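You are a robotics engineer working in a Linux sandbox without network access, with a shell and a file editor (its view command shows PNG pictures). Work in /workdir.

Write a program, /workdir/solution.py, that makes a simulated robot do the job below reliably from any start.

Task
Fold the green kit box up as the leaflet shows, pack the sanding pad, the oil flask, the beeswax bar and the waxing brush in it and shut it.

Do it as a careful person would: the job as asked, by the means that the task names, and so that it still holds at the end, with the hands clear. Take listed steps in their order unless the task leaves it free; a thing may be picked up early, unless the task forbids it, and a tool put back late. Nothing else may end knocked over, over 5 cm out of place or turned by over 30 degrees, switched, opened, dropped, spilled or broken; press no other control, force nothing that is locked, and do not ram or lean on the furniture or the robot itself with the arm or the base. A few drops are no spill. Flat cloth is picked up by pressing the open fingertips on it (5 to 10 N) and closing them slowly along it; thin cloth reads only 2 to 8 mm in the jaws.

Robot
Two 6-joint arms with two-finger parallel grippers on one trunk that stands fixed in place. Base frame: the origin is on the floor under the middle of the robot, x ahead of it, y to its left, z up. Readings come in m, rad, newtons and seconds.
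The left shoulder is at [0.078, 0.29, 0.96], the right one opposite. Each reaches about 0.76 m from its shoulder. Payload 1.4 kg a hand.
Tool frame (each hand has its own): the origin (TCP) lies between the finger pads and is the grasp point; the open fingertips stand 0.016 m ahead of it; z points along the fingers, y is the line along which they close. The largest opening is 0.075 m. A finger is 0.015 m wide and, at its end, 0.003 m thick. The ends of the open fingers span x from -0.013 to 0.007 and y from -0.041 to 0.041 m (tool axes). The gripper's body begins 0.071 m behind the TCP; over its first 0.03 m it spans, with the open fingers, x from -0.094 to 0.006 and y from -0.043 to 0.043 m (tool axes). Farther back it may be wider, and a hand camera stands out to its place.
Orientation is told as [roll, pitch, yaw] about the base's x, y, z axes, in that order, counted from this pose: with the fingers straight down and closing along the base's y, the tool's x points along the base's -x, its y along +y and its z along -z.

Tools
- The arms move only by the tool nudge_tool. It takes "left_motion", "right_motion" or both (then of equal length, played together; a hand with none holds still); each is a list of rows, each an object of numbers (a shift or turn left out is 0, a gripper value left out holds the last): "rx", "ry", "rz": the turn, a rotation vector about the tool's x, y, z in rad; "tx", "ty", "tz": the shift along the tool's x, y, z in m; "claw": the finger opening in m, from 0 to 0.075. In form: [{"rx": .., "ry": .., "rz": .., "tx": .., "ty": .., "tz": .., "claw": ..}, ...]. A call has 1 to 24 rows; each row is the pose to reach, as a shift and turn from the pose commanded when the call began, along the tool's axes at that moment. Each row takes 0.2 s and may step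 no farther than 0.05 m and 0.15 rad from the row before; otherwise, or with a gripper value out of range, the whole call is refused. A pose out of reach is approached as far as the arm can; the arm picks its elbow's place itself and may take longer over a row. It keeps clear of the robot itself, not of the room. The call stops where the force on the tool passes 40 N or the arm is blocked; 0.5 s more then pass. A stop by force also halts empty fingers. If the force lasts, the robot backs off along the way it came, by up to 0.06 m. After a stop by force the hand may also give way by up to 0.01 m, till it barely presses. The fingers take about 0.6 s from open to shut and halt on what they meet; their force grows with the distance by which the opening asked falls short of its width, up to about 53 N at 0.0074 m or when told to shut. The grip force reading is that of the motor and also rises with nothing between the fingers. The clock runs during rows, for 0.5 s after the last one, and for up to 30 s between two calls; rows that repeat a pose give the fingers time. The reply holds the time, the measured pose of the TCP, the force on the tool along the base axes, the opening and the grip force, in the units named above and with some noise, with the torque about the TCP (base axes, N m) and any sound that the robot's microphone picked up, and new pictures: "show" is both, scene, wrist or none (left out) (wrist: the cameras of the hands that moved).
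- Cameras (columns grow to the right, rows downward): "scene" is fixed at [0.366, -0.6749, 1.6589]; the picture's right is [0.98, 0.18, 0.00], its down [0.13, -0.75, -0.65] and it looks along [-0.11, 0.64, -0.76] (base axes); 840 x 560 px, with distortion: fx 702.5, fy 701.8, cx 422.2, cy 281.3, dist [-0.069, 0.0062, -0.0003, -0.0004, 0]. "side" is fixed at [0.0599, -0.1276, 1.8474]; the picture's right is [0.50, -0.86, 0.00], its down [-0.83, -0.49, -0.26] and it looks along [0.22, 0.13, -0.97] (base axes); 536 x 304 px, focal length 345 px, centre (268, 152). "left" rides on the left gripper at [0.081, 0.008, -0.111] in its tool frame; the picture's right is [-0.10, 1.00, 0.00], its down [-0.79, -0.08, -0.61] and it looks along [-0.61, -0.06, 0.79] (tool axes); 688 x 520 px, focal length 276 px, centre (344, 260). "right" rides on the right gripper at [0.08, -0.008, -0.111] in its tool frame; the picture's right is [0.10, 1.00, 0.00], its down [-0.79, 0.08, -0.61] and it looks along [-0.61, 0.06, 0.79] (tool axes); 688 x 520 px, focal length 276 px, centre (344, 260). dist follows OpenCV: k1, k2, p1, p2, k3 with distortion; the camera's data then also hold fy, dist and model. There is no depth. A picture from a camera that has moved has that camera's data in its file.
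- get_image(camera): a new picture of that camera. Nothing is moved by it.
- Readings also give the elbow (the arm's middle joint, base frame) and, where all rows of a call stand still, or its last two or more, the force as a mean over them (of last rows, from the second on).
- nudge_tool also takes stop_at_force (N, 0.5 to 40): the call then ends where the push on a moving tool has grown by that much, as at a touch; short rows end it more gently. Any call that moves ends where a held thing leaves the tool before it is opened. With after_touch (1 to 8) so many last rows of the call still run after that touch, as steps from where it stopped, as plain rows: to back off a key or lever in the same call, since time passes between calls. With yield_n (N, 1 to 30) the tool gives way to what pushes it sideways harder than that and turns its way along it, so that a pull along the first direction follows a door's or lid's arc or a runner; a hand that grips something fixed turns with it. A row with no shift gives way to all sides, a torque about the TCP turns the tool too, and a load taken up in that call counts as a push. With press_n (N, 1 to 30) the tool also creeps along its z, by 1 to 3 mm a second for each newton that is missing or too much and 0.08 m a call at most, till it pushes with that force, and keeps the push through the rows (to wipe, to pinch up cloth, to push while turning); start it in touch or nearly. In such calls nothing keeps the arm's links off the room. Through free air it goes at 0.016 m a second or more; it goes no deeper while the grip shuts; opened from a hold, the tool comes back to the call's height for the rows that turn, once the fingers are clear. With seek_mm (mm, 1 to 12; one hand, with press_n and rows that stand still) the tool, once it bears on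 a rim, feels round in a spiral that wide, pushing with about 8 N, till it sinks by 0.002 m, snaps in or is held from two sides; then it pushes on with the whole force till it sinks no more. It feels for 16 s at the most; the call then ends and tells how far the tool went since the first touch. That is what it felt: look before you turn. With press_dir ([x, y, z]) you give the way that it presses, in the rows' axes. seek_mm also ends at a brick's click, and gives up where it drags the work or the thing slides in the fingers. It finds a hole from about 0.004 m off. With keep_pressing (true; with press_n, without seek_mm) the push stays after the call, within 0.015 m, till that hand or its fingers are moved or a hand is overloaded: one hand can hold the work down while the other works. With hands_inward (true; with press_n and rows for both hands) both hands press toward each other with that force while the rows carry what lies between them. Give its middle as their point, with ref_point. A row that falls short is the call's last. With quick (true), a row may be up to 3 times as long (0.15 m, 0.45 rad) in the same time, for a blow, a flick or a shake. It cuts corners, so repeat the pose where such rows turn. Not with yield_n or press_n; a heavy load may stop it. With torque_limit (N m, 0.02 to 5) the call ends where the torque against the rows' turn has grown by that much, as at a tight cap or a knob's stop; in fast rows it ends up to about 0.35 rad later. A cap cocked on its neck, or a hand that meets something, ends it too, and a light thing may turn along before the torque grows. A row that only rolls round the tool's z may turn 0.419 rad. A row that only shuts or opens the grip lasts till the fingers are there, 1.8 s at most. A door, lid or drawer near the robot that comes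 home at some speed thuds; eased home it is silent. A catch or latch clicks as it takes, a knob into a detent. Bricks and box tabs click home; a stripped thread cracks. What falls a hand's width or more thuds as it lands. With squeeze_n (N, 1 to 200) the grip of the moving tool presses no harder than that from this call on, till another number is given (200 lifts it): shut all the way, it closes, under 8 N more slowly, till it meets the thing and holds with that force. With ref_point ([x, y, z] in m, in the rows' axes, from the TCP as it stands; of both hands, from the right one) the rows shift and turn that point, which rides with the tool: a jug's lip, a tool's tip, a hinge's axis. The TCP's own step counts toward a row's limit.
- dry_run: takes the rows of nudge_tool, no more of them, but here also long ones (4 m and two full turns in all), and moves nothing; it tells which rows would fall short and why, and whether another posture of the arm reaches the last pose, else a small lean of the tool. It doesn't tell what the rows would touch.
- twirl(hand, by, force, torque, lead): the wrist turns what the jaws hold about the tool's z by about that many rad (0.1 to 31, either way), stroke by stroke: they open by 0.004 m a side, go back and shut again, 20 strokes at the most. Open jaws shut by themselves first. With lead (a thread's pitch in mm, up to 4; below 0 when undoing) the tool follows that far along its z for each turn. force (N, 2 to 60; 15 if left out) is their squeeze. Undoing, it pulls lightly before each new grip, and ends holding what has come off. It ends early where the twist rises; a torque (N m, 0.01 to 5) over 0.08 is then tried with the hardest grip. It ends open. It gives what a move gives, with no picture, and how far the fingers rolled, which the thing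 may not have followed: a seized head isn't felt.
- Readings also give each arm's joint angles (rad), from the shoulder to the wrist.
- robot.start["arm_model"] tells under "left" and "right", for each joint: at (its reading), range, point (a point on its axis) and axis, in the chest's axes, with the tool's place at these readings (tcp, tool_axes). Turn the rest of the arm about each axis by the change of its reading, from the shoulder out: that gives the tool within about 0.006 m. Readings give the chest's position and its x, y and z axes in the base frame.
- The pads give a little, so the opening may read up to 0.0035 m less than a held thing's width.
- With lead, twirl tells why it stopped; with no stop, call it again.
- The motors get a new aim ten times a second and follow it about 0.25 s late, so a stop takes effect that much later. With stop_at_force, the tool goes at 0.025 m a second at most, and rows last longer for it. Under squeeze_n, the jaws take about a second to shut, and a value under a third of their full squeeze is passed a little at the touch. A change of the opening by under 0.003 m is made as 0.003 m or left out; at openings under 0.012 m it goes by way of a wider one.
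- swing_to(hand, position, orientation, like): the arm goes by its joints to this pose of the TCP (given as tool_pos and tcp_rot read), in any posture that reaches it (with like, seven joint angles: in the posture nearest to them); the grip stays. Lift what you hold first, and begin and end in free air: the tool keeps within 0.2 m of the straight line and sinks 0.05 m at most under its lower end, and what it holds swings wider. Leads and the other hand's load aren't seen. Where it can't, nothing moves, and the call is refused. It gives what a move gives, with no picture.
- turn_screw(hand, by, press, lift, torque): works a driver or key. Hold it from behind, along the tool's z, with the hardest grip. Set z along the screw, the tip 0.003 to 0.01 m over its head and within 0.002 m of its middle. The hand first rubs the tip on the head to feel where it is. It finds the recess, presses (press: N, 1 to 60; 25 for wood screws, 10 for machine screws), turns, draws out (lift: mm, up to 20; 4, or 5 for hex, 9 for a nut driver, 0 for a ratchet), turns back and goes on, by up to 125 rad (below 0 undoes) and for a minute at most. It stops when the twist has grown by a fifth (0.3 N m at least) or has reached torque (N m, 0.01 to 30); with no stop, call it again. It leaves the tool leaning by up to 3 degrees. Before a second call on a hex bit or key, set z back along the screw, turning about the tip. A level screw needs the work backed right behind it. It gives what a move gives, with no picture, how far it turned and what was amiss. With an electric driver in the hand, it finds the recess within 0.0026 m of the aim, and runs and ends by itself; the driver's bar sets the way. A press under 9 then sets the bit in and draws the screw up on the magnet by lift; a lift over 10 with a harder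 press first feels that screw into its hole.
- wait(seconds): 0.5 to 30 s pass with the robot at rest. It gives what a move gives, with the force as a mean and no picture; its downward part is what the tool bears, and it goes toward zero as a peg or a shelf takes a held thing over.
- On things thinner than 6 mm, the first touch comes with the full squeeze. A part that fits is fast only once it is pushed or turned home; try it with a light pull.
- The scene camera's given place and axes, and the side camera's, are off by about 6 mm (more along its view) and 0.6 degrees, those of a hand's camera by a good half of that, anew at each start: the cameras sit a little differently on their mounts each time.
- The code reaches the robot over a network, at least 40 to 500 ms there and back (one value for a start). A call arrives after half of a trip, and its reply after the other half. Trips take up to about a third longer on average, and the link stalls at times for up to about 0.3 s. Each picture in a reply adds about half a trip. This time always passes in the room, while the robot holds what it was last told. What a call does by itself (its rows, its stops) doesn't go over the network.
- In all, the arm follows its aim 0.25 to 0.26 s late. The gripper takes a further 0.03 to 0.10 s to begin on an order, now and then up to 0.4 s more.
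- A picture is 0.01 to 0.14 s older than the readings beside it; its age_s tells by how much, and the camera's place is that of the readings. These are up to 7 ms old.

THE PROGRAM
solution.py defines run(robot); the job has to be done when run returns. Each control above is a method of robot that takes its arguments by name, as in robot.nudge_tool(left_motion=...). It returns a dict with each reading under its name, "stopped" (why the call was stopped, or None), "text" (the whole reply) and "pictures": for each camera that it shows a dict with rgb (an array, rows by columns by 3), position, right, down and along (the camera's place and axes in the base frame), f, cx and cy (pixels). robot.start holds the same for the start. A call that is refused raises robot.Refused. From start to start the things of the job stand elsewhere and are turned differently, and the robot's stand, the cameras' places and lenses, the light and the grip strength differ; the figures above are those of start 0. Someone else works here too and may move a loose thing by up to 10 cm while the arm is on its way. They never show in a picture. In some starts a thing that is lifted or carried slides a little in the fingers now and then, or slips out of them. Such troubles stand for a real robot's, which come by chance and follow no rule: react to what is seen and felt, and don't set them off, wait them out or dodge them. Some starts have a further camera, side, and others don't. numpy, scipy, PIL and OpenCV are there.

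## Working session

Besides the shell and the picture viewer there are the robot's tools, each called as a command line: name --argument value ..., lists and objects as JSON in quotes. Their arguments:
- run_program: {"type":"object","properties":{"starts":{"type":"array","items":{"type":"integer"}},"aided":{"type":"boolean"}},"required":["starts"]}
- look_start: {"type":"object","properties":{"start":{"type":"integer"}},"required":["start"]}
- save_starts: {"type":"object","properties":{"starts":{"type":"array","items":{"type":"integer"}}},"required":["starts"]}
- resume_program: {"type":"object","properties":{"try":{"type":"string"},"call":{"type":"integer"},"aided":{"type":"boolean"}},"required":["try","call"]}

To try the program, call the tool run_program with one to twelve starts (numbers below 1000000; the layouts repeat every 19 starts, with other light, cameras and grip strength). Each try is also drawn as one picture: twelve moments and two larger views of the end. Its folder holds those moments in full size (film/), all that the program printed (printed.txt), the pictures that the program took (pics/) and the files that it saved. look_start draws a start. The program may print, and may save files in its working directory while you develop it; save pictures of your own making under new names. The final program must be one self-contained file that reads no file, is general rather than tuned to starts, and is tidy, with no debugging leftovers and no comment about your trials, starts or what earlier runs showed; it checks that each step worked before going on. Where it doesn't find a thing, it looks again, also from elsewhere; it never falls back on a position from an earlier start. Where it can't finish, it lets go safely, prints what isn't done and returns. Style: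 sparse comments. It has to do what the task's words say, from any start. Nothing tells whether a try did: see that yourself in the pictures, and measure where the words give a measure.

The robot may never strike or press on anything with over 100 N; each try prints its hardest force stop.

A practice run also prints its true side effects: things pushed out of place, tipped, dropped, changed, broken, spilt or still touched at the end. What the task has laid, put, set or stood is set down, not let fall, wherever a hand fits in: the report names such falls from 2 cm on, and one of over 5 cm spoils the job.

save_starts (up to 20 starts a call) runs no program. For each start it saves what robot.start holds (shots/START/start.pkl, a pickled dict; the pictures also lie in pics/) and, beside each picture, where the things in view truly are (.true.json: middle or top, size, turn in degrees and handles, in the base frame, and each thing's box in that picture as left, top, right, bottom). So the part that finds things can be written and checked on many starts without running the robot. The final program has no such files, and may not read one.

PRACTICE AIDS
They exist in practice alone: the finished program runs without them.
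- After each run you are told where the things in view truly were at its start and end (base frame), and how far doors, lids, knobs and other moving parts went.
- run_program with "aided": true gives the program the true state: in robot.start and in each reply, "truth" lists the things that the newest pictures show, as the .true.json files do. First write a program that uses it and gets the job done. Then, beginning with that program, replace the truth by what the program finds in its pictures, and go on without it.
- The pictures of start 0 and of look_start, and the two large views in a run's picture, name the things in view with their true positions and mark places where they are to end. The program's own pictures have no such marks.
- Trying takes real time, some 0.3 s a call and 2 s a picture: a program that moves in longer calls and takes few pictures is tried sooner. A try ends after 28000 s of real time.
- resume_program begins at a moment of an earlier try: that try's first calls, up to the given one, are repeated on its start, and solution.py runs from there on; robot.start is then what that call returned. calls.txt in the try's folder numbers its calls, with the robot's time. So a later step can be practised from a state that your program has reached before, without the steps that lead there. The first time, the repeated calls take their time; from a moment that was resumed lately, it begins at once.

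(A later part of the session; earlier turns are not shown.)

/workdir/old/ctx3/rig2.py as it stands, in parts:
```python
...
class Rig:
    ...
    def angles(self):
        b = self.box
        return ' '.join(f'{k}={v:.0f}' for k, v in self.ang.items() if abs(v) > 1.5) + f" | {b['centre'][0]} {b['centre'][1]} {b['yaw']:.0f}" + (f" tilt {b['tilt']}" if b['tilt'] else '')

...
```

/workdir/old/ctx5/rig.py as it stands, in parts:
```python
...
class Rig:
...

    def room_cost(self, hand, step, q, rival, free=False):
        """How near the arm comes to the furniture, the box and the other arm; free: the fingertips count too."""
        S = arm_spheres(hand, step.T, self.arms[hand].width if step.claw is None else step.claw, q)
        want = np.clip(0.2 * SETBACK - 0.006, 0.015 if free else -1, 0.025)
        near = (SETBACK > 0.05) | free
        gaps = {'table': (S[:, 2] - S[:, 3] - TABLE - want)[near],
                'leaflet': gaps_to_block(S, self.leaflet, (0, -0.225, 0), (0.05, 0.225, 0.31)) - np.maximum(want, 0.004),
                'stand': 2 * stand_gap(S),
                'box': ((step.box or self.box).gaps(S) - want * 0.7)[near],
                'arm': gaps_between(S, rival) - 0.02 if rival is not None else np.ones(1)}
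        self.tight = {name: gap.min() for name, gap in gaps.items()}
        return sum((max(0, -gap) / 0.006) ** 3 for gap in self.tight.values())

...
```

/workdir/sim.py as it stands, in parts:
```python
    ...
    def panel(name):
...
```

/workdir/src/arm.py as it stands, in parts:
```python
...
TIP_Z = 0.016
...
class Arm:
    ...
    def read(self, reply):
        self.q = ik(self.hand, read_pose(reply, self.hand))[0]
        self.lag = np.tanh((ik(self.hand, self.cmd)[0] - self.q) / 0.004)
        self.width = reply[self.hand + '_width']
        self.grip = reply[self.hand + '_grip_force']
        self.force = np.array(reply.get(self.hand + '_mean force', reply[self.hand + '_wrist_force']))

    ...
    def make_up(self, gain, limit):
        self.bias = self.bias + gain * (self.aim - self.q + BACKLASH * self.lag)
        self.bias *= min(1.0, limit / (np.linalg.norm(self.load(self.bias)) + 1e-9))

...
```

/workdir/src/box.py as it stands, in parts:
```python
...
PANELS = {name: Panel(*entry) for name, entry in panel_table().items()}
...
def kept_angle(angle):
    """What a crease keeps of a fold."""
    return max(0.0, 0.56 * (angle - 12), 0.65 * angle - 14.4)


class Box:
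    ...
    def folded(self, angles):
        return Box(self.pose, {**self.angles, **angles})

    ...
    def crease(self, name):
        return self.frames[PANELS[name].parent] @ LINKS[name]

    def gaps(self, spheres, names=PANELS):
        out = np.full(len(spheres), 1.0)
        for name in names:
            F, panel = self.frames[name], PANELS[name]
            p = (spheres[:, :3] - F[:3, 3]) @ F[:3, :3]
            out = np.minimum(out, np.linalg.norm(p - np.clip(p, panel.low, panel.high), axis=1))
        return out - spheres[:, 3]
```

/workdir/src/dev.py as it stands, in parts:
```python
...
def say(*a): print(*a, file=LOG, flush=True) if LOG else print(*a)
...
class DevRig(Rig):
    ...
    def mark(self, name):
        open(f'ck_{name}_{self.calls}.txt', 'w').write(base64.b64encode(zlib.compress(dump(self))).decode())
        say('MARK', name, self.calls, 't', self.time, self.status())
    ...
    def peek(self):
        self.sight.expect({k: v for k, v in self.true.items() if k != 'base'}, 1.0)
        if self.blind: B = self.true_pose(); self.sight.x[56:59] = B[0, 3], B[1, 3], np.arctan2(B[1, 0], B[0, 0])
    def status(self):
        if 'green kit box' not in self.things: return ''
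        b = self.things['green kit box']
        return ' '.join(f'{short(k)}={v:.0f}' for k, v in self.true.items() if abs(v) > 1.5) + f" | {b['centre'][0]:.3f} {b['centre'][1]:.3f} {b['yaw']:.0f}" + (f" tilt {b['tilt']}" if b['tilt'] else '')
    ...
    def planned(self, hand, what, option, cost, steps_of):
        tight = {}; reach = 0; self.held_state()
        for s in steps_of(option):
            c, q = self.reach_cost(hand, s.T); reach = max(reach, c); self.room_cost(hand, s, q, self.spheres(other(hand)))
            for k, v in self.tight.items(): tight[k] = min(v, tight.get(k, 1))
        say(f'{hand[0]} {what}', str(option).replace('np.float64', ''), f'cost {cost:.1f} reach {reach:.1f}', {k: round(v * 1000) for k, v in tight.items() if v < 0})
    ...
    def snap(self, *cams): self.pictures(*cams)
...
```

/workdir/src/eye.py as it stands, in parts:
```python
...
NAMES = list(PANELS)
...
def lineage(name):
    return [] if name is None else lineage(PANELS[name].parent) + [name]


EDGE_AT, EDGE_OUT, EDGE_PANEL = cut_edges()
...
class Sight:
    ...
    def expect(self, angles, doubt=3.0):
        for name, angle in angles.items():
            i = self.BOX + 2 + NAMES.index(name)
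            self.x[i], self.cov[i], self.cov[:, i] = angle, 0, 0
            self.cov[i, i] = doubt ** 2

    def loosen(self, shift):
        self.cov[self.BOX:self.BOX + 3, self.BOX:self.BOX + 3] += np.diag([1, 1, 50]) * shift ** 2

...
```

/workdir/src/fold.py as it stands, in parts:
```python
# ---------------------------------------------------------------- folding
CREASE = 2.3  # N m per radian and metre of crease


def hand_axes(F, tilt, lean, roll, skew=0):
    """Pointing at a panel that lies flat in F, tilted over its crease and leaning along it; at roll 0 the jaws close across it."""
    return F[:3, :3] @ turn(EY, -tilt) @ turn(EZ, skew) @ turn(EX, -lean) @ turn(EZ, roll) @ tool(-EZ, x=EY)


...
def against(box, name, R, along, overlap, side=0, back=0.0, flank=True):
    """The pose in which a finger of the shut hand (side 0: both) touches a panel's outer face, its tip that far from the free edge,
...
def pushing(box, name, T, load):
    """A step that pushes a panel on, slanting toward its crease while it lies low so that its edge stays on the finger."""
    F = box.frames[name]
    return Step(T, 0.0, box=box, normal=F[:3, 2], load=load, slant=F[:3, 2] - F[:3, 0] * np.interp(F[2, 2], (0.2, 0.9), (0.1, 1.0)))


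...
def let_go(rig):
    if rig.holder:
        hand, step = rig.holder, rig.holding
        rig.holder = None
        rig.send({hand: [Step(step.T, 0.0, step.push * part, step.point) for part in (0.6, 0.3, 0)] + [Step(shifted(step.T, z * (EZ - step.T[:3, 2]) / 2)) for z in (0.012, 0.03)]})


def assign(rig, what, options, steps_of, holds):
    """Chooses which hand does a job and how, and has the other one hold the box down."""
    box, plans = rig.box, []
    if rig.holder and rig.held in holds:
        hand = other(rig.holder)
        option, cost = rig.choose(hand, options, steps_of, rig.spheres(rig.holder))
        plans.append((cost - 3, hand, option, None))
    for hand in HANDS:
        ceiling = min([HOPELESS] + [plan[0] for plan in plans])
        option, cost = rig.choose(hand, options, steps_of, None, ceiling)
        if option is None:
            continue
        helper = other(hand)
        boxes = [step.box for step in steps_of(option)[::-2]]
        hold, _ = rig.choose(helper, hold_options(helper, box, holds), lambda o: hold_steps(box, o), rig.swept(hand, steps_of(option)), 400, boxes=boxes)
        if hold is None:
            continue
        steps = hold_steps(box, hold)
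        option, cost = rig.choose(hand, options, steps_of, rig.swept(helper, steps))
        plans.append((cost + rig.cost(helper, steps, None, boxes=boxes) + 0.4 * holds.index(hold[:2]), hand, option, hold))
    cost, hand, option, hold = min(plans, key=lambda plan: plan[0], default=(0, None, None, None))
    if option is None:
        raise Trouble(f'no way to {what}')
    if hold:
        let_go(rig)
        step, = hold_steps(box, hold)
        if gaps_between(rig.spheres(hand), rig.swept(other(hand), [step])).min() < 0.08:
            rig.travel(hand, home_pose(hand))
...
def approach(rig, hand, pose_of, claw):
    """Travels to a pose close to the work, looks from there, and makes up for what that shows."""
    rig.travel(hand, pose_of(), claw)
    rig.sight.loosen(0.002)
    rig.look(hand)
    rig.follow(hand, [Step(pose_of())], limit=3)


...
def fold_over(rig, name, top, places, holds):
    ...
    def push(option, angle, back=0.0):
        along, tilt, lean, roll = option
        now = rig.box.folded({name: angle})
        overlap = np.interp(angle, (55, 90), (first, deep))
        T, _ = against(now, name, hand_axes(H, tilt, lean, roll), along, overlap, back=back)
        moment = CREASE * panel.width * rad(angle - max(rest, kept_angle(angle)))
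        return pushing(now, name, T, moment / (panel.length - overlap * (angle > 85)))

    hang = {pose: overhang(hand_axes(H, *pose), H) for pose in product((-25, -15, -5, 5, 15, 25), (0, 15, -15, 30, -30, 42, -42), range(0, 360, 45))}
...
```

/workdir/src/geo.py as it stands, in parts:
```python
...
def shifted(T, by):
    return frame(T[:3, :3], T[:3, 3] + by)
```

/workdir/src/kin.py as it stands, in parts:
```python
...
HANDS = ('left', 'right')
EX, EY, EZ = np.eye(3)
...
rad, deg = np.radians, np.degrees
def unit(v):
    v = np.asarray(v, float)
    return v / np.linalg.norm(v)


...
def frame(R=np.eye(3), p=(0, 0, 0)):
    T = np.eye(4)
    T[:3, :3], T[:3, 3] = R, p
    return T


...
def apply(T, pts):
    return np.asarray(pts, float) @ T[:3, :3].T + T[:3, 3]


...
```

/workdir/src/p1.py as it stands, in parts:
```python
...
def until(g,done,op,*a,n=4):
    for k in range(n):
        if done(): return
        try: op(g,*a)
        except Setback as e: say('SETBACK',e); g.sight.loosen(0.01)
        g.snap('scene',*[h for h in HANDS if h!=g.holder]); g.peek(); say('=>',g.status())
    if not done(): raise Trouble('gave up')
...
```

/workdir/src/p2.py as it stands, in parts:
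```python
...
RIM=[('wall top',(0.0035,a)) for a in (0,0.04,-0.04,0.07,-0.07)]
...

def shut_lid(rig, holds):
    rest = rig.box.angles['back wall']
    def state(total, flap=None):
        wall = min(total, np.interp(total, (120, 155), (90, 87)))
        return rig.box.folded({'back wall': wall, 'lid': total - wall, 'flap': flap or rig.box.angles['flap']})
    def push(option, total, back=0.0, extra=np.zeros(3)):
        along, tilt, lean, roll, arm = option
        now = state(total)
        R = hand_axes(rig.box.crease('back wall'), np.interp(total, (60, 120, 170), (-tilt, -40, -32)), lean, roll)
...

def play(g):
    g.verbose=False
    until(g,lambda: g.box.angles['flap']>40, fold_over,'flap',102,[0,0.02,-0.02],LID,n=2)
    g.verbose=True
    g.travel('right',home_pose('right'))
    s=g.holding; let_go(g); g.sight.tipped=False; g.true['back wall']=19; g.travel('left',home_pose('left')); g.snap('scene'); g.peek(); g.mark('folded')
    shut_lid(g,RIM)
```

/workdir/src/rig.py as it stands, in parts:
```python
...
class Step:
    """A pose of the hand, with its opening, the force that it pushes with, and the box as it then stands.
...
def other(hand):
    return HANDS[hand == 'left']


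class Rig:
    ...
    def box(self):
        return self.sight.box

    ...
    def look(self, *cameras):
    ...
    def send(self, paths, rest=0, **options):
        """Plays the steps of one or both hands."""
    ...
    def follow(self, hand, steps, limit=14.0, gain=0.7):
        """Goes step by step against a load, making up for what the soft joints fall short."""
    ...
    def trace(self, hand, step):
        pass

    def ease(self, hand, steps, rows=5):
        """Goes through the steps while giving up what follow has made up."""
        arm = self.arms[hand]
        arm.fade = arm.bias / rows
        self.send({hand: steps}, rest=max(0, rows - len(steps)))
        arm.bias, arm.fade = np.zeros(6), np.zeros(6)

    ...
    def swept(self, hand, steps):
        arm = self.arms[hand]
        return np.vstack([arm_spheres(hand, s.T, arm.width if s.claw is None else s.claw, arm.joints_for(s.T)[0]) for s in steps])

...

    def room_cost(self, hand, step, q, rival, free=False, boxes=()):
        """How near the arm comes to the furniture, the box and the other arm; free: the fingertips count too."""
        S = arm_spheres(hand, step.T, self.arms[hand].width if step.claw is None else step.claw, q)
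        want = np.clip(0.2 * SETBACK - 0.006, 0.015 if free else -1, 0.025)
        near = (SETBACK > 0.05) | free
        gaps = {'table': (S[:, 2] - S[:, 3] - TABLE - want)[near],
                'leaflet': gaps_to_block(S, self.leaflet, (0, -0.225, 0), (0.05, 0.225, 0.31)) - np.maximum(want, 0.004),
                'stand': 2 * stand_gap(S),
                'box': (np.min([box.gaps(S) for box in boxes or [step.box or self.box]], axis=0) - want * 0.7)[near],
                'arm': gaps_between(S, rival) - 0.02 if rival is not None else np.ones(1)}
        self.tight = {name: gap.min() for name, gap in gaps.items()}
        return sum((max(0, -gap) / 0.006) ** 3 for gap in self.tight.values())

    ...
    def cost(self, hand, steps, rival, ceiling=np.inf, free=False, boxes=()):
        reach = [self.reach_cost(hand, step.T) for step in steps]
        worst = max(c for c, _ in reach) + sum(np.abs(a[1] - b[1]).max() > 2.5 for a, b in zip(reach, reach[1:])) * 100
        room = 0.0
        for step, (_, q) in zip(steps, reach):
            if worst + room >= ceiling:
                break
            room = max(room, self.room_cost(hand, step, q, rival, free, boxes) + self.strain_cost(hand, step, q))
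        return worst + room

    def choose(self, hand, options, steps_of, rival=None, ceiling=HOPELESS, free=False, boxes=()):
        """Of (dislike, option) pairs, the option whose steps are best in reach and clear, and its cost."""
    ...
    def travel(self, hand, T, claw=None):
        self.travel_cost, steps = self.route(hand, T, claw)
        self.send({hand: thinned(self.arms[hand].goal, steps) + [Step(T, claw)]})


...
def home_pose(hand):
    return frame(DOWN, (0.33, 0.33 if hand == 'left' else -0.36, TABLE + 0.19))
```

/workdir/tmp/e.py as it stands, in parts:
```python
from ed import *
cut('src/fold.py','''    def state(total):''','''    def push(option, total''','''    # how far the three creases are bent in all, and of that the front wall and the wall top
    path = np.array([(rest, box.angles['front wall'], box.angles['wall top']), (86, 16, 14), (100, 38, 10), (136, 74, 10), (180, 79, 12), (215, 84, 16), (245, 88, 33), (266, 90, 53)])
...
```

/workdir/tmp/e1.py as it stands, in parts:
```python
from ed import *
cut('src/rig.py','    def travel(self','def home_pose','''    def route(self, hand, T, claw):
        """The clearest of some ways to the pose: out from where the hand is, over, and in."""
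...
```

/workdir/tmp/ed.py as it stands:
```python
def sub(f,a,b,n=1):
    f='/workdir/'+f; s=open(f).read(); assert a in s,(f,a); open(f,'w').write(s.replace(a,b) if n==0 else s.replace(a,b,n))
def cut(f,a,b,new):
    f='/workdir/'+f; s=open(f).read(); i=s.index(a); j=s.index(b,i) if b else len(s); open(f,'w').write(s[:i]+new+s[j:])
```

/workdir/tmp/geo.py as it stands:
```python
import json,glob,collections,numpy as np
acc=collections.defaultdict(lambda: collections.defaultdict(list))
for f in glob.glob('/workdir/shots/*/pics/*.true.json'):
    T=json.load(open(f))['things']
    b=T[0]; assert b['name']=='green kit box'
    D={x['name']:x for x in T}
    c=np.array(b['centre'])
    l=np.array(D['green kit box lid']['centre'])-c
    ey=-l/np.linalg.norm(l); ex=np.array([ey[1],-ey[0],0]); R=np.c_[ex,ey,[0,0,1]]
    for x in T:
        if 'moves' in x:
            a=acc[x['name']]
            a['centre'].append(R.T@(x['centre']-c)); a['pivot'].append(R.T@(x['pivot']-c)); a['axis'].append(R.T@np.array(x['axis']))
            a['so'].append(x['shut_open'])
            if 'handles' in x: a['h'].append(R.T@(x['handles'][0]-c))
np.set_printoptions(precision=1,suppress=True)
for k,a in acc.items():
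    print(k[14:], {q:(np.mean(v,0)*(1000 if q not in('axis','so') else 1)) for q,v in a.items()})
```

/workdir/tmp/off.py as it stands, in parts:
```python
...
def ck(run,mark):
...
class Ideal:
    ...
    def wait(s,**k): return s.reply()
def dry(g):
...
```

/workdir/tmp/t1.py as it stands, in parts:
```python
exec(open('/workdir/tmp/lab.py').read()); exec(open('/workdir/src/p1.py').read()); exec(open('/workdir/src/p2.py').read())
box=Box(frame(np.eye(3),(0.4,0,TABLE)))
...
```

```bash
cd /workdir/tmp && python3 - <<'E'
from ed import *
sub('src/rig.py',"""free=False, boxes=()):""","""free=False):""",0)
sub('src/rig.py',"""(np.min([box.gaps(S) for box in boxes or [step.box or self.box]], axis=0) - want""","""((step.box or self.box).gaps(S) - want""")
sub('src/rig.py',", free, boxes)",", free)",0)
sub('src/fold.py',"""        boxes = [step.box for step in steps_of(option)[::-2]]
""","""        busy = np.vstack([rig.swept(hand, steps_of(option)), swept_card([step.box for step in steps_of(option)])])
""")
sub('src/fold.py',"rig.swept(hand, steps_of(option)), 400, boxes=boxes)","busy, 400)")
sub('src/fold.py',"rig.cost(helper, steps, None, boxes=boxes) + 0.4","rig.cost(helper, steps, busy) + 0.4")
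sub('src/fold.py',"def assign(",'''def swept_card(boxes):
    """Points on the edges of the panels that move from box to box, as spheres that may be passed more closely than an arm."""
    pts = [np.zeros((0, 3))]
    for a, b in zip(boxes, boxes[1:]):
        change = {name: b.angles[name] - angle for name, angle in a.angles.items()}
        moving = [any(abs(change[link]) > 3 for link in lineage(name)) for name in NAMES]
        for t in np.linspace(0, 1, int(sum(map(abs, change.values())) / 8) + 2):
            frames = list(a.folded({name: a.angles[name] + t * by for name, by in change.items()}).frames.values())
            pts += [apply(frames[i], EDGE_AT[EDGE_PANEL == i][::2]) for i in np.flatnonzero(moving)]
    pts = np.vstack(pts)
    return np.c_[pts, np.full(len(pts), -0.005)]


def assign(''')
sub('src/fold.py',"""CREASE = 2.3  # N m per radian and metre of crease
""","""CREASE = 1.2  # N m that a metre of crease resists with


def resistance(name, angle, rest):
    \"\"\"The moment of a crease that is bent on from where it rests.\"\"\"
    return CREASE * PANELS[name].width * np.clip((angle - rest) / (12 + 0.9 * rest), 0, 1)
""")
sub('src/fold.py',"""        T, _ = against(now, name, hand_axes(H, tilt, lean, roll), along, overlap, back=back)
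        moment = CREASE * panel.width * rad(angle - max(rest, kept_angle(angle)))
        return pushing(now, name, T, moment / (panel.length - overlap * (angle > 85)))
""","""        T, (out, _) = against(now, name, hand_axes(H, tilt, lean, roll), along, overlap, back=back)
        return pushing(now, name, T, resistance(name, angle, rest) / max(out, panel.length - overlap))
""")
cut('src/p2.py','def shut_lid','def play','''def shut_lid(rig, holds, span=0.07, pin=0.01):
    """One hand pushes the lid over and holds it ajar on both fingertips, the other tucks the flap in."""
    wall, lid, kept = (rig.box.angles[name] for name in ('back wall', 'lid', 'flap'))
    rest = wall + lid

    def state(total, flap=kept):
        upright = min(wall + total - rest, np.interp(total, (140, 160), (90, 87)))
        return rig.box.folded({'back wall': upright, 'lid': total - upright, 'flap': flap})

    def push(option, total, back=0.0, more=0.0):
        along, tilt, lean, roll, low = option
        now = state(total)
        R = hand_axes(now.crease('back wall'), max(total - 180, np.interp(total, (60, 110), (-tilt, -low))), lean, roll)
        side = np.sign(-R[:, 1] @ now.crease('back wall')[:3, 0])
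        overlap = np.interp(total, (45, 95), (0.02, PANELS['lid'].length - span - pin))
        T, (out, _) = against(now, 'lid', R, along, overlap, side, back, flank=total < 65)
        claw = np.interp(total, (60, 100), (0, span))
        inward = now.frames['lid'][:3, 2]
        pinning = np.interp(total - 180 + low, (0, 10), (0, 9))
        turning = max(0.0, resistance('lid', total, rest) - pinning * pin) / (out + PANELS['back wall'].length * (total < 90)) + more
        point = (0.002, side * claw / 2 * (turning - pinning) / (turning + pinning + 1e-9), TIP_Z)
        return Step(T @ frame(p=(0, -side * claw / 2, 0)), claw, turning * inward + pinning * unit(inward - EZ), point, now)

    options = [((along / 0.03) ** 2 + ((tilt - 50) / 15) ** 2 + (lean / 25) ** 2 + ((45 - low) / 8) ** 2, (along, tilt, lean, roll, low))
               for along, tilt, lean, roll, low in product((0, 0.025, -0.025), (50, 40), (0, 15, -15, 30, -30), (0, 180), (45, 38))]
    hand, option = assign(rig, 'shut the lid', options, lambda o: [push(o, rest, 0.01)] + [push(o, a) for a in (45, 65, 90, 120, 145) if a > rest], holds)
    helper = other(hand)
    approach(rig, hand, lambda: push(option, rest, 0.012).T, 0.0)
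    marks = [rest] + [a for a in (55, 80, 100, 120, 133, 145) if a > rest + 6]
    for a, b in zip(marks, marks[1:]):
        rig.send({hand: [push(option, c) for c in np.linspace(a, b, int((b - a) / 5) + 1)[1:]]}); rig.trace(hand, push(option, b)); rig.arms[hand].make_up(0.5, 2)
    rig.sight.expect({name: state(145).angles[name] for name in ('back wall', 'lid')}, 4)
    rig.snap('scene', *HANDS); rig.mark('half')
    let_go(rig)
    rig.trace(hand, push(option, 145))

    def tuck(option, total, flap, back=0.0):
        along, tilt, lean, roll = option
        now = state(total, flap)
        T, (out, _) = against(now, 'flap', hand_axes(now.crease('front wall'), -tilt, lean, roll), along, 0.014, back=back, flank=False)
        return Step(T, 0.0, now.frames['flap'][:3, 2] * resistance('flap', flap, kept) / 0.03, box=now)
    options = [((along / 0.025) ** 2 + ((tilt - 35) / 20) ** 2 + (lean / 30) ** 2 + (roll % 90 != 0) * 0.3, (along, tilt, lean, roll))
               for along, tilt, lean, roll in product((0, 0.02, -0.02), (45, 35, 25, 15, 5), (0, 15, -15, 30, -30, 42, -42), range(0, 360, 45))]
    grip, cost = rig.choose(helper, options, lambda o: [tuck(o, 155, kept, 0.012), tuck(o, 160, 100)], rig.swept(hand, [push(option, a) for a in (155, 165)]))
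    rig.planned(helper, 'tuck', grip, cost, lambda o: [tuck(o, 155, kept, 0.012), tuck(o, 160, 100)])
    way = rig.box.crease('front wall')[:3, 0]
    rig.travel(helper, shifted(tuck(grip, 155, kept, 0.012).T, 0.04 * way), 0.0)
    rig.send({hand: [push(option, a) for a in (148, 151, 153, 155)]}); rig.trace(hand, push(option, 155))
    rig.sight.expect({name: state(155).angles[name] for name in ('back wall', 'lid')}, 4)
    rig.sight.loosen(0.006); rig.look('scene', helper); rig.snap(hand)
    total = rig.box.angles['back wall'] + rig.box.angles['lid']
    rig.follow(helper, [tuck(grip, total, kept, b) for b in (0.012, 0.004, 0.0)], limit=3)
    rig.mark('ready')
    for t, flap in zip((155, 155, 155, 156, 158, 161, 164), (kept + 12, 78, 88, 97, 101, 100, 99)):
        steps = {helper: [tuck(grip, t + (total - 155) * (t < 157), flap)], hand: [push(option, t, more=2 * (t > 157))]}
        rig.send(steps); rig.trace(helper, steps[helper][0]); rig.trace(hand, steps[hand][0]); rig.arms[helper].make_up(0.6, 4)
    rig.snap('scene', *HANDS)
    last = steps[helper][0]
    rig.ease(helper, [Step(shifted(last.T, d * (way + 0.5 * EZ))) for d in (0, 0.005, 0.015, 0.03, 0.05)]); rig.trace(helper, last)
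    rig.send({hand: [push(option, b, more=4) for b in (168, 172, 176, 180)]}); rig.trace(hand, push(option, 180))
    s = push(option, 182, more=10)
    rig.ease(hand, [s]); rig.trace(hand, s); rig.snap('scene', other(hand)); rig.mark('pressed')
    rig.send({hand: [Step(s.T, None, f * s.push, s.point) for f in (0.6, 0.3, 0)] + [Step(shifted(s.T, z * EZ)) for z in (0.01, 0.03, 0.06)]}); rig.trace(hand, s)
    rig.peek()
    for h in HANDS: rig.travel(h, home_pose(h))
    rig.snap('scene'); say(rig.status())
    rig.robot.wait(seconds=20); rig.snap('scene', *HANDS); say(rig.status())

''')
sub('src/p2.py',"    g.verbose=False\n    until(g,lambda: g.box.angles['flap']>40, fold_over,'flap',102","    until(g,lambda: g.box.angles['flap']>40, fold_over,'flap',100")
E
cat > t.py <<'E'
exec(open('/workdir/tmp/off.py').read()); exec(open('/workdir/src/p1.py').read()); exec(open('/workdir/src/p2.py').read())
g=ck('036','folded'); dry(g); g.true['flap']=53; g.peek(); g.verbose=False
shut_lid(g,RIM)
E
time python3 t.py; cd ..; ./res.sh 035_start15 wings p1 p2
```

```text
   holder left tip err [0.8 1.2 0.6] load [  0.7  -0.1 -20.7] F [0. 0. 0.]
r shut the lid ((0, 50, 0, 180, 45), ('wall top', (0.0035, 0), 138, 46, 270)) cost 0.5 reach 0.0 {}
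l tuck (0, 35, 0, 90) cost 0.0 reach 0.0 {}
/workdir/runs/035_start15/ck_wings_520.txtTraceback (most recent call last):
  File "/workdir/tmp/t.py", line 3, in <module>
    shut_lid(g,RIM)
    ~~~~~~~~^^^^^^^
  File "<string>", line 68, in shut_lid
  File "rig", line 84, in send
  File "arm", line 71, in command
Trouble: a pose is out of the right arm's reach

real	0m2.714s
user	0m2.457s
sys	0m0.333s
```

```bash
cd /workdir; ls; wc -l src/*; cat mk.sh res.sh lg.sh
```

```text
__pycache__
lg.sh
mk.sh
old
pics
res.sh
runs
sheet.py
shots
sim.py
solution.py
src
start0
tmp
  125 src/arm.py
   78 src/box.py
    2 src/caldata.py
  107 src/dev.py
  296 src/eye.py
  317 src/fold.py
   58 src/geo.py
  100 src/kin.py
   32 src/p1.py
   79 src/p2.py
  266 src/rig.py
   50 src/survey.py
 1510 total
#!/bin/bash
cd /workdir; for f in kin arm box geo eye rig survey fold $(ls src | grep -E '^(pack|shut)\.py' | sed 's/.py//') dev "$@"; do cat src/$f.py; done > solution.py; python3 -m py_compile solution.py
#!/bin/bash
# res.sh RUN MARK files... : build with a saved state
f=$(ls /workdir/runs/$1*/ck_$2_*.txt); echo $f; shift 2
cd /workdir; ./mk.sh "$@"; echo "STATE = '$(cat $f)'" >> solution.py
#!/bin/bash
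cat /workdir/runs/$1*/log.txt | sed -E 's/fw=(89|9.) wt=8. iw=9. //g; s/[lr]s=(89|90) //g; s/[lr]fe=(89|90) //g; s/[lr]be=8[6-9] //g' | cut -c1-${2:-220}
```

```bash
cd /workdir; cat src/kin.py src/arm.py src/box.py src/geo.py
```

```text
from itertools import product

import numpy as np
import cv2
from scipy.ndimage import map_coordinates
from scipy.spatial import ConvexHull
from scipy.spatial.distance import cdist
from scipy.spatial.transform import Rotation as Rot

HANDS = ('left', 'right')
EX, EY, EZ = np.eye(3)
DOWN = np.diag([-1.0, 1.0, -1.0])
rad, deg = np.radians, np.degrees


def unit(v):
    v = np.asarray(v, float)
    return v / np.linalg.norm(v)


def expm(w):
    return cv2.Rodrigues(np.asarray(w, float))[0]


def logm(R):
    return Rot.from_matrix(R).as_rotvec()


def frame(R=np.eye(3), p=(0, 0, 0)):
    T = np.eye(4)
    T[:3, :3], T[:3, 3] = R, p
    return T


def inv(T):
    return frame(T[:3, :3].T, -T[:3, :3].T @ T[:3, 3])


def apply(T, pts):
    return np.asarray(pts, float) @ T[:3, :3].T + T[:3, 3]


def wrap(a):
    return (a + np.pi) % (2 * np.pi) - np.pi


# ---------------------------------------------------------------- arm kinematics
# joints: base yaw, shoulder, elbow, wrist pitch, wrist yaw, roll
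UPPER, FORE, FORE_BEND, WRIST = 0.264, 0.2523, 0.2417, 0.074
TOOL_OFFSET = np.array([0.044, 0.0, 0.1667])
Q_LOW = np.array([-2.55, -1.53, 0.27, -1.535, -1.535, -2.059])
Q_HIGH = np.array([2.55, 2.05, 3.05, 1.535, 1.535, 2.059])
BASES = {'left': np.array([0.06, 0.3, 0.96]), 'right': np.array([0.06, -0.3, 0.96])}


def chain(hand, q):
    """The tool's pose, and a point and the axis of each joint."""
    R = expm(EZ * q[0])
    side = R[:, 1]
    pts = [BASES[hand], BASES[hand] + 0.02 * R[:, 0]]
    pts.append(pts[1] + UPPER * (R @ [np.sin(q[1]), 0, np.cos(q[1])]))
    a = q[1] + q[2] - FORE_BEND
    pts.append(pts[2] + FORE * (R @ [np.sin(a), 0, np.cos(a)]))
    R = R @ expm(EY * (q[1] + q[2] + q[3]))
    pts += 2 * [pts[3] + WRIST * R[:, 2]]
    axes = [EZ, side, side, side, R[:, 0]]
    R = R @ expm(EX * q[4]) @ expm(EZ * q[5])
    axes.append(R[:, 2])
    return frame(R, pts[4] + R @ TOOL_OFFSET), np.array(pts), np.array(axes)


def fk(hand, q):
    return chain(hand, q)[0]


def ik(hand, T):
    """Joint angles of a tool pose, and the length by which the arm falls short (below 0: to spare)."""
    R = T[:3, :3]
    w = T[:3, 3] - R @ TOOL_OFFSET - BASES[hand]
    yaw = np.arctan2(w[1], w[0])
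    L = expm(-EZ * yaw) @ R
    pitch = np.arctan2(L[0, 2], L[2, 2]) % (2 * np.pi)
    swing = -np.arcsin(np.clip(L[1, 2], -1, 1))
    roll = np.arctan2(L[1, 0], L[1, 1])
    r = np.hypot(w[0], w[1]) - 0.02 - WRIST * np.sin(pitch)
    h = w[2] - WRIST * np.cos(pitch)
    d = np.hypot(r, h)
    bend = np.arccos(np.clip((d * d - UPPER ** 2 - FORE ** 2) / (2 * UPPER * FORE), -1, 1))
    shoulder = np.arctan2(r, h) - np.arctan2(FORE * np.sin(bend), UPPER + FORE * np.cos(bend))
    elbow = bend + FORE_BEND
    return np.array([yaw, shoulder, elbow, pitch - shoulder - elbow, swing, roll]), d - UPPER - FORE


def jacobian(hand, q):
    T, pts, axes = chain(hand, q)
    return np.vstack([np.cross(axes, T[:3, 3] - pts).T, axes.T])


def read_pose(reply, hand):
    return frame(Rot.from_euler('xyz', reply[hand + '_tcp_rot']).as_matrix() @ DOWN, reply[hand + '_tool_pos'])


# ---------------------------------------------------------------- true arm pose from the readings
FRICTION = np.array([4.5, 12.0, 10.0, 7.5, 7.5, 7.0]) / 1000
STIFFNESS = np.array([75.0, 75.0, 80.0, 14.0, 12.0, 10.0])
BACKLASH = np.array([3.4, 0.7, 0.3, 0.3, 0.8, 0.7]) / 1000
# joint offsets, sag per N m, base turn and shift, camera turn and shift
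PRIOR_MEAN = np.r_[np.zeros(6), 0.001, 0.001, 0.01, 0.01, np.zeros(12)]
PRIOR_SD = np.r_[[0.015] * 3, [0.045] * 3, 0.001, 0.0015, 0.005, 0.008, [0.006] * 3, [0.003] * 3, [0.005] * 3, [0.003] * 3]
TIP_Z = 0.016
MOST_OFFSET = 0.2  # an arm that lags its aim by much more counts as blocked


def gravity_torques(hand, q):
    T, pts, axes = chain(hand, q)
    mass = np.array([1.47, 0.98, 0.47, 0.4, 0.9])
    at = np.array([(pts[1] + pts[2]) / 2, (pts[2] + pts[3]) / 2, pts[3], pts[4], apply(T, [-0.044, 0, -0.11])])
    out = []
    for j in range(1, 5):
        lever = mass[j - 1:] @ (at[j - 1:] - pts[j])
        out.append(9.81 * (lever[0] * axes[j][1] - lever[1] * axes[j][0]))
    return np.array(out)


class Arm:
    def __init__(self, hand, start):
        self.hand = hand
        self.x = PRIOR_MEAN.copy()
        self.mount = inv(read_pose(start, hand)) @ cam_pose(start['pictures'][hand])
        self.resync(start)
        self.read(start)

    def resync(self, reply):
        self.cmd = read_pose(reply, self.hand)
        self.aim = self.spring = ik(self.hand, self.cmd)[0]
        self.way, self.bias, self.fade, self.strain = np.zeros((4, 6))

    def read(self, reply):
        self.q = ik(self.hand, read_pose(reply, self.hand))[0]
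        self.lag = np.tanh((ik(self.hand, self.cmd)[0] - self.q) / 0.004)
        self.width = reply[self.hand + '_width']
        self.grip = reply[self.hand + '_grip_force']
        self.force = np.array(reply.get(self.hand + '_mean force', reply[self.hand + '_wrist_force']))

    def true_pose(self, q, lag, x=None, load=None):
        x = self.x if x is None else x
        load = gravity_torques(self.hand, q) if load is None else load
        return frame(expm(x[10:13]), x[13:16]) @ fk(self.hand, q + x[:6] + np.r_[0, x[6:10] * load, 0] - BACKLASH * lag)

    def camera_mount(self, x=None):
        x = self.x if x is None else x
        return self.mount @ frame(expm(x[16:19]), x[19:22])

    @property
    def pose(self):
        return self.true_pose(self.q, self.lag)

    @property
    def goal(self):
        return self.true_pose(self.aim, np.zeros(6))

    def joints_for(self, T):
        x = self.x
        q, short = ik(self.hand, inv(frame(expm(x[10:13]), x[13:16])) @ T)
        return q - x[:6] - np.r_[0, x[6:10] * gravity_torques(self.hand, q), 0], short

    def command(self, step):
        """The pose to command so that the soft joints come to the step's pose, or push from there with its force."""
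        q, short = self.joints_for(step.T)
        if short > 0.02 or (q < Q_LOW - 0.15).any() or (q > Q_HIGH + 0.15).any():
            raise Trouble(f'a pose is out of the {self.hand} arm\'s reach')
        self.bias = np.where(np.abs(self.bias) > np.abs(self.fade), self.bias - self.fade, 0)
        offsets = self.bias + self.yielding(q, step.push, step.point)
        offsets = offsets / max(1.0, np.abs(offsets).max() / MOST_OFFSET)
        spring, self.strain = q + offsets, offsets * STIFFNESS
        self.way = np.clip(self.way + (spring - self.spring) / 0.004, -1, 1)
        self.aim, self.spring = q, spring
        return fk(self.hand, np.clip(spring + (FRICTION + BACKLASH) * self.way, Q_LOW, Q_HIGH))

    def yielding(self, q, force, point):
        return self.levers(q, point) @ force / STIFFNESS

    def levers(self, q, point=(0, 0, TIP_Z)):
        T, pts, axes = chain(self.hand, q)
        return np.cross(axes, apply(T, point) - pts)

    def load(self, offsets):
        """The force at the fingertips that goes with these deflections of the joints."""
        return np.linalg.lstsq(self.levers(self.q) / (FRICTION * STIFFNESS)[:, None], offsets / FRICTION, rcond=None)[0]

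    def make_up(self, gain, limit):
        self.bias = self.bias + gain * (self.aim - self.q + BACKLASH * self.lag)
        self.bias *= min(1.0, limit / (np.linalg.norm(self.load(self.bias)) + 1e-9))

    def rows(self, targets):
        out = []
        for T, claw in targets:
            D = inv(self.cmd) @ T
            out.append(dict(zip(('tx', 'ty', 'tz', 'rx', 'ry', 'rz'), map(float, np.r_[D[:3, 3], logm(D[:3, :3])]))))
            if claw is not None:
                out[-1]['claw'] = float(np.clip(claw, 0, OPEN))
        self.cmd = targets[-1][0]
        return out


def between(A, B, t):
    return frame(A[:3, :3] @ expm(logm(A[:3, :3].T @ B[:3, :3]) * t), A[:3, 3] + (B[:3, 3] - A[:3, 3]) * t)


def line(A, B, step=0.03, turn=0.12):
    n = int(max(np.linalg.norm(B[:3, 3] - A[:3, 3]) / step, np.linalg.norm(logm(A[:3, :3].T @ B[:3, :3])) / turn)) + 1
    return [between(A, B, (i + 1) / n) for i in range(n)]


def tool(z, x=None, y=None):
    """Tool axes with z along z and with x or y as near as can be to the given way."""
    z = unit(z)
    x = np.cross(y, z) if x is None else np.asarray(x, float)
    x = unit(x - z * (x @ z))
    return np.c_[x, np.cross(z, x), z]


def at_point(R, point, own=(0, 0, TIP_Z)):
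    """The tool pose with axes R that puts the hand's own point at the given point."""
    return frame(R, np.asarray(point, float) - R @ np.asarray(own, float))


# ---------------------------------------------------------------- the box
# Flat, in mm: the base's middle is the origin, the front wall lies toward +y and the lid toward -y.
TABLE = 0.74
CARD = 0.003


def panel_table():
    """For each panel: its parent, a point of its crease, the way it runs from there, and its outline."""
    def rect(x0, x1, y0, y1):
        return [(x0, y0), (x1, y0), (x1, y1), (x0, y1)]
    wing = [(87.1, -134), (96, -136), (105.5, -142.3), (114.5, -152.8), (123.3, -166.5), (131.8, -183), (131.8, -242.4), (87.1, -259.5)]
    ear = [(95, 70.8), (142.6, 70.8), (142.6, 112), (132.7, 131), (95, 131)]
    table = {
        'base': (None, (0, 0), (1, 0), rect(-91.5, 91.5, -74.1, 74.1)),
        'front wall': ('base', (0, 74.1), (0, 1), rect(-92.8, 92.8, 74.1, 127)),
        'wall top': ('front wall', (0, 127), (0, 1), rect(-88.8, 88.8, 127, 134)),
        'inner wall': ('wall top', (0, 134), (0, 1), [(-88.6, 134), (88.6, 134), (85.3, 186), (-85.3, 186)]),
        'back wall': ('base', (0, -74.1), (0, -1), rect(-91.8, 91.8, -127.1, -74.1)),
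        'lid': ('back wall', (0, -127.1), (0, -1), rect(-87.3, 87.3, -264.9, -127.1)),
        'flap': ('lid', (0, -264.9), (0, -1), [(-82, -264.9), (82, -264.9), (71.5, -309.4), (-71.5, -309.4)])}
    for s, name in ((1, 'left'), (-1, 'right')):
        table[name + ' side'] = ('base', (91.5 * s, 0), (s, 0), rect(91.5 * s, 144.6 * s, -72.2, 72.2))
        table[name + ' wing'] = ('lid', (87.1 * s, -212), (s, 0), [(x * s, y) for x, y in wing])
        for t, end in ((1, 'front'), (-1, 'back')):
            table[f'{name} {end} ear'] = (name + ' side', (118.8 * s, 70.8 * t), (0, t), [(x * s, y * t) for x, y in ear])
    return table


class Panel:
    """Its own frame lies in the crease, x running out along the card and z out of its inner face."""

    def __init__(self, parent, pivot, out, outline):
        self.parent = parent
        self.flat = frame(np.c_[[*out, 0], [-out[1], out[0], 0], EZ], np.r_[pivot, 1.5] / 1000)
        self.outline = apply(inv(self.flat), np.c_[outline, np.full(len(outline), 1.5)] / 1000)
        self.low, self.high = self.outline.min(0) - EZ * CARD / 2, self.outline.max(0) + EZ * CARD / 2
        self.length, self.width = self.high[0], self.high[1] - self.low[1]


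PANELS = {name: Panel(*entry) for name, entry in panel_table().items()}
LINKS = {name: inv(PANELS[p.parent].flat) @ p.flat if p.parent else p.flat for name, p in PANELS.items()}


def bend(angle):
    c, s = np.cos(rad(angle)), np.sin(rad(angle))
    return frame([[c, 0, -s], [0, 1, 0], [s, 0, c]])


def kept_angle(angle):
    """What a crease keeps of a fold."""
    return max(0.0, 0.56 * (angle - 12), 0.65 * angle - 14.4)


class Box:
    def __init__(self, pose, angles=None):
        self.pose, self.angles = pose, dict(angles or dict.fromkeys(PANELS, 0.0))
        self.frames = {}
        for name, panel in PANELS.items():
            self.frames[name] = self.frames.get(panel.parent, pose) @ LINKS[name] @ bend(self.angles[name])

    def folded(self, angles):
        return Box(self.pose, {**self.angles, **angles})

    def moved(self, pose):
        return Box(pose, self.angles)

    def crease(self, name):
        return self.frames[PANELS[name].parent] @ LINKS[name]

    def gaps(self, spheres, names=PANELS):
        out = np.full(len(spheres), 1.0)
        for name in names:
            F, panel = self.frames[name], PANELS[name]
            p = (spheres[:, :3] - F[:3, 3]) @ F[:3, :3]
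            out = np.minimum(out, np.linalg.norm(p - np.clip(p, panel.low, panel.high), axis=1))
        return out - spheres[:, 3]


# ---------------------------------------------------------------- shapes of the hands
OPEN = 0.075
# a finger from its tip back, in mm: z, the x of its sloping back, its thickness; its front is at x = 7
PROFILE = np.array([(16, -3, 1.5), (-13, -25, 6), (-36, -48, 14), (-55, -92, 21), (-71, -92, 21)])


def finger_at(z):
    return [np.interp(-z, -PROFILE[:, 0], PROFILE[:, i]) for i in (1, 2)]


def finger_spheres():
    out = []
    for z in (15, 9, 2, -6, -15, -25, -37, -50, -64):
        back, thick = finger_at(z)
        out += [(x, thick / 2, z, thick / 2) for x in np.linspace(back + thick / 4, 7 - thick / 2, int((7 - back) / max(thick, 9)) + 2)]
    return np.array(out) / 1000


def finger_edges():
    out = []
    for z in np.arange(16, -56, -1.5):
        back, thick = finger_at(z)
        out += [(x, y, z) for x in (7, back) for y in (0, thick)]
    return np.array(out) / 1000


FINGER, EDGES = finger_spheres(), finger_edges()
BODY = np.array([(x, y, -86, 19) for x in (-80, -56, -32, -8) for y in (-29, 0, 29)] + [(-44, 0, z, 32) for z in (-115, -140, -165, -190)]
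                + [(x, 0, -123, 9) for x in (0, 15, 30, 45, 60)] + [(86, 0, -120, 24)]) / 1000
# how far each sphere of an arm lies behind the fingertips
SETBACK = np.r_[np.tile(TIP_Z - FINGER[:, 2], 2), TIP_Z - BODY[:, 2], np.full(14, 0.3)]


def arm_spheres(hand, T, width, q):
    own = np.vstack([(FINGER + [0, width / 2, 0, 0]) * [1, s, 1, 1] for s in (1, -1)] + [BODY])
    _, pts, axes = chain(hand, q)
    links = [np.r_[pts[4] + 0.06 * s * axes[4], 0.04] for s in (1, -1)] + [np.r_[pts[3], 0.05]]
    links += [np.r_[a + (b - a) * t, 0.045] for a, b, n in ((pts[3], pts[2], 6), (pts[2], pts[1], 5)) for t in np.arange(1, n + 1) / n]
    return np.vstack([np.c_[apply(T, own[:, :3]), own[:, 3]], links])


def gaps_between(A, B):
    return (cdist(A[:, :3], B[:, :3]) - B[:, 3]).min(1) - A[:, 3]


def gaps_to_block(spheres, F, low, high):
    p = (spheres[:, :3] - F[:3, 3]) @ F[:3, :3]
    return np.linalg.norm(p - np.clip(p, low, high), axis=1) - spheres[:, 3]


def turn(axis, degrees):
    return expm(np.asarray(axis, float) * rad(degrees))


def shifted(T, by):
    return frame(T[:3, :3], T[:3, 3] + by)
```

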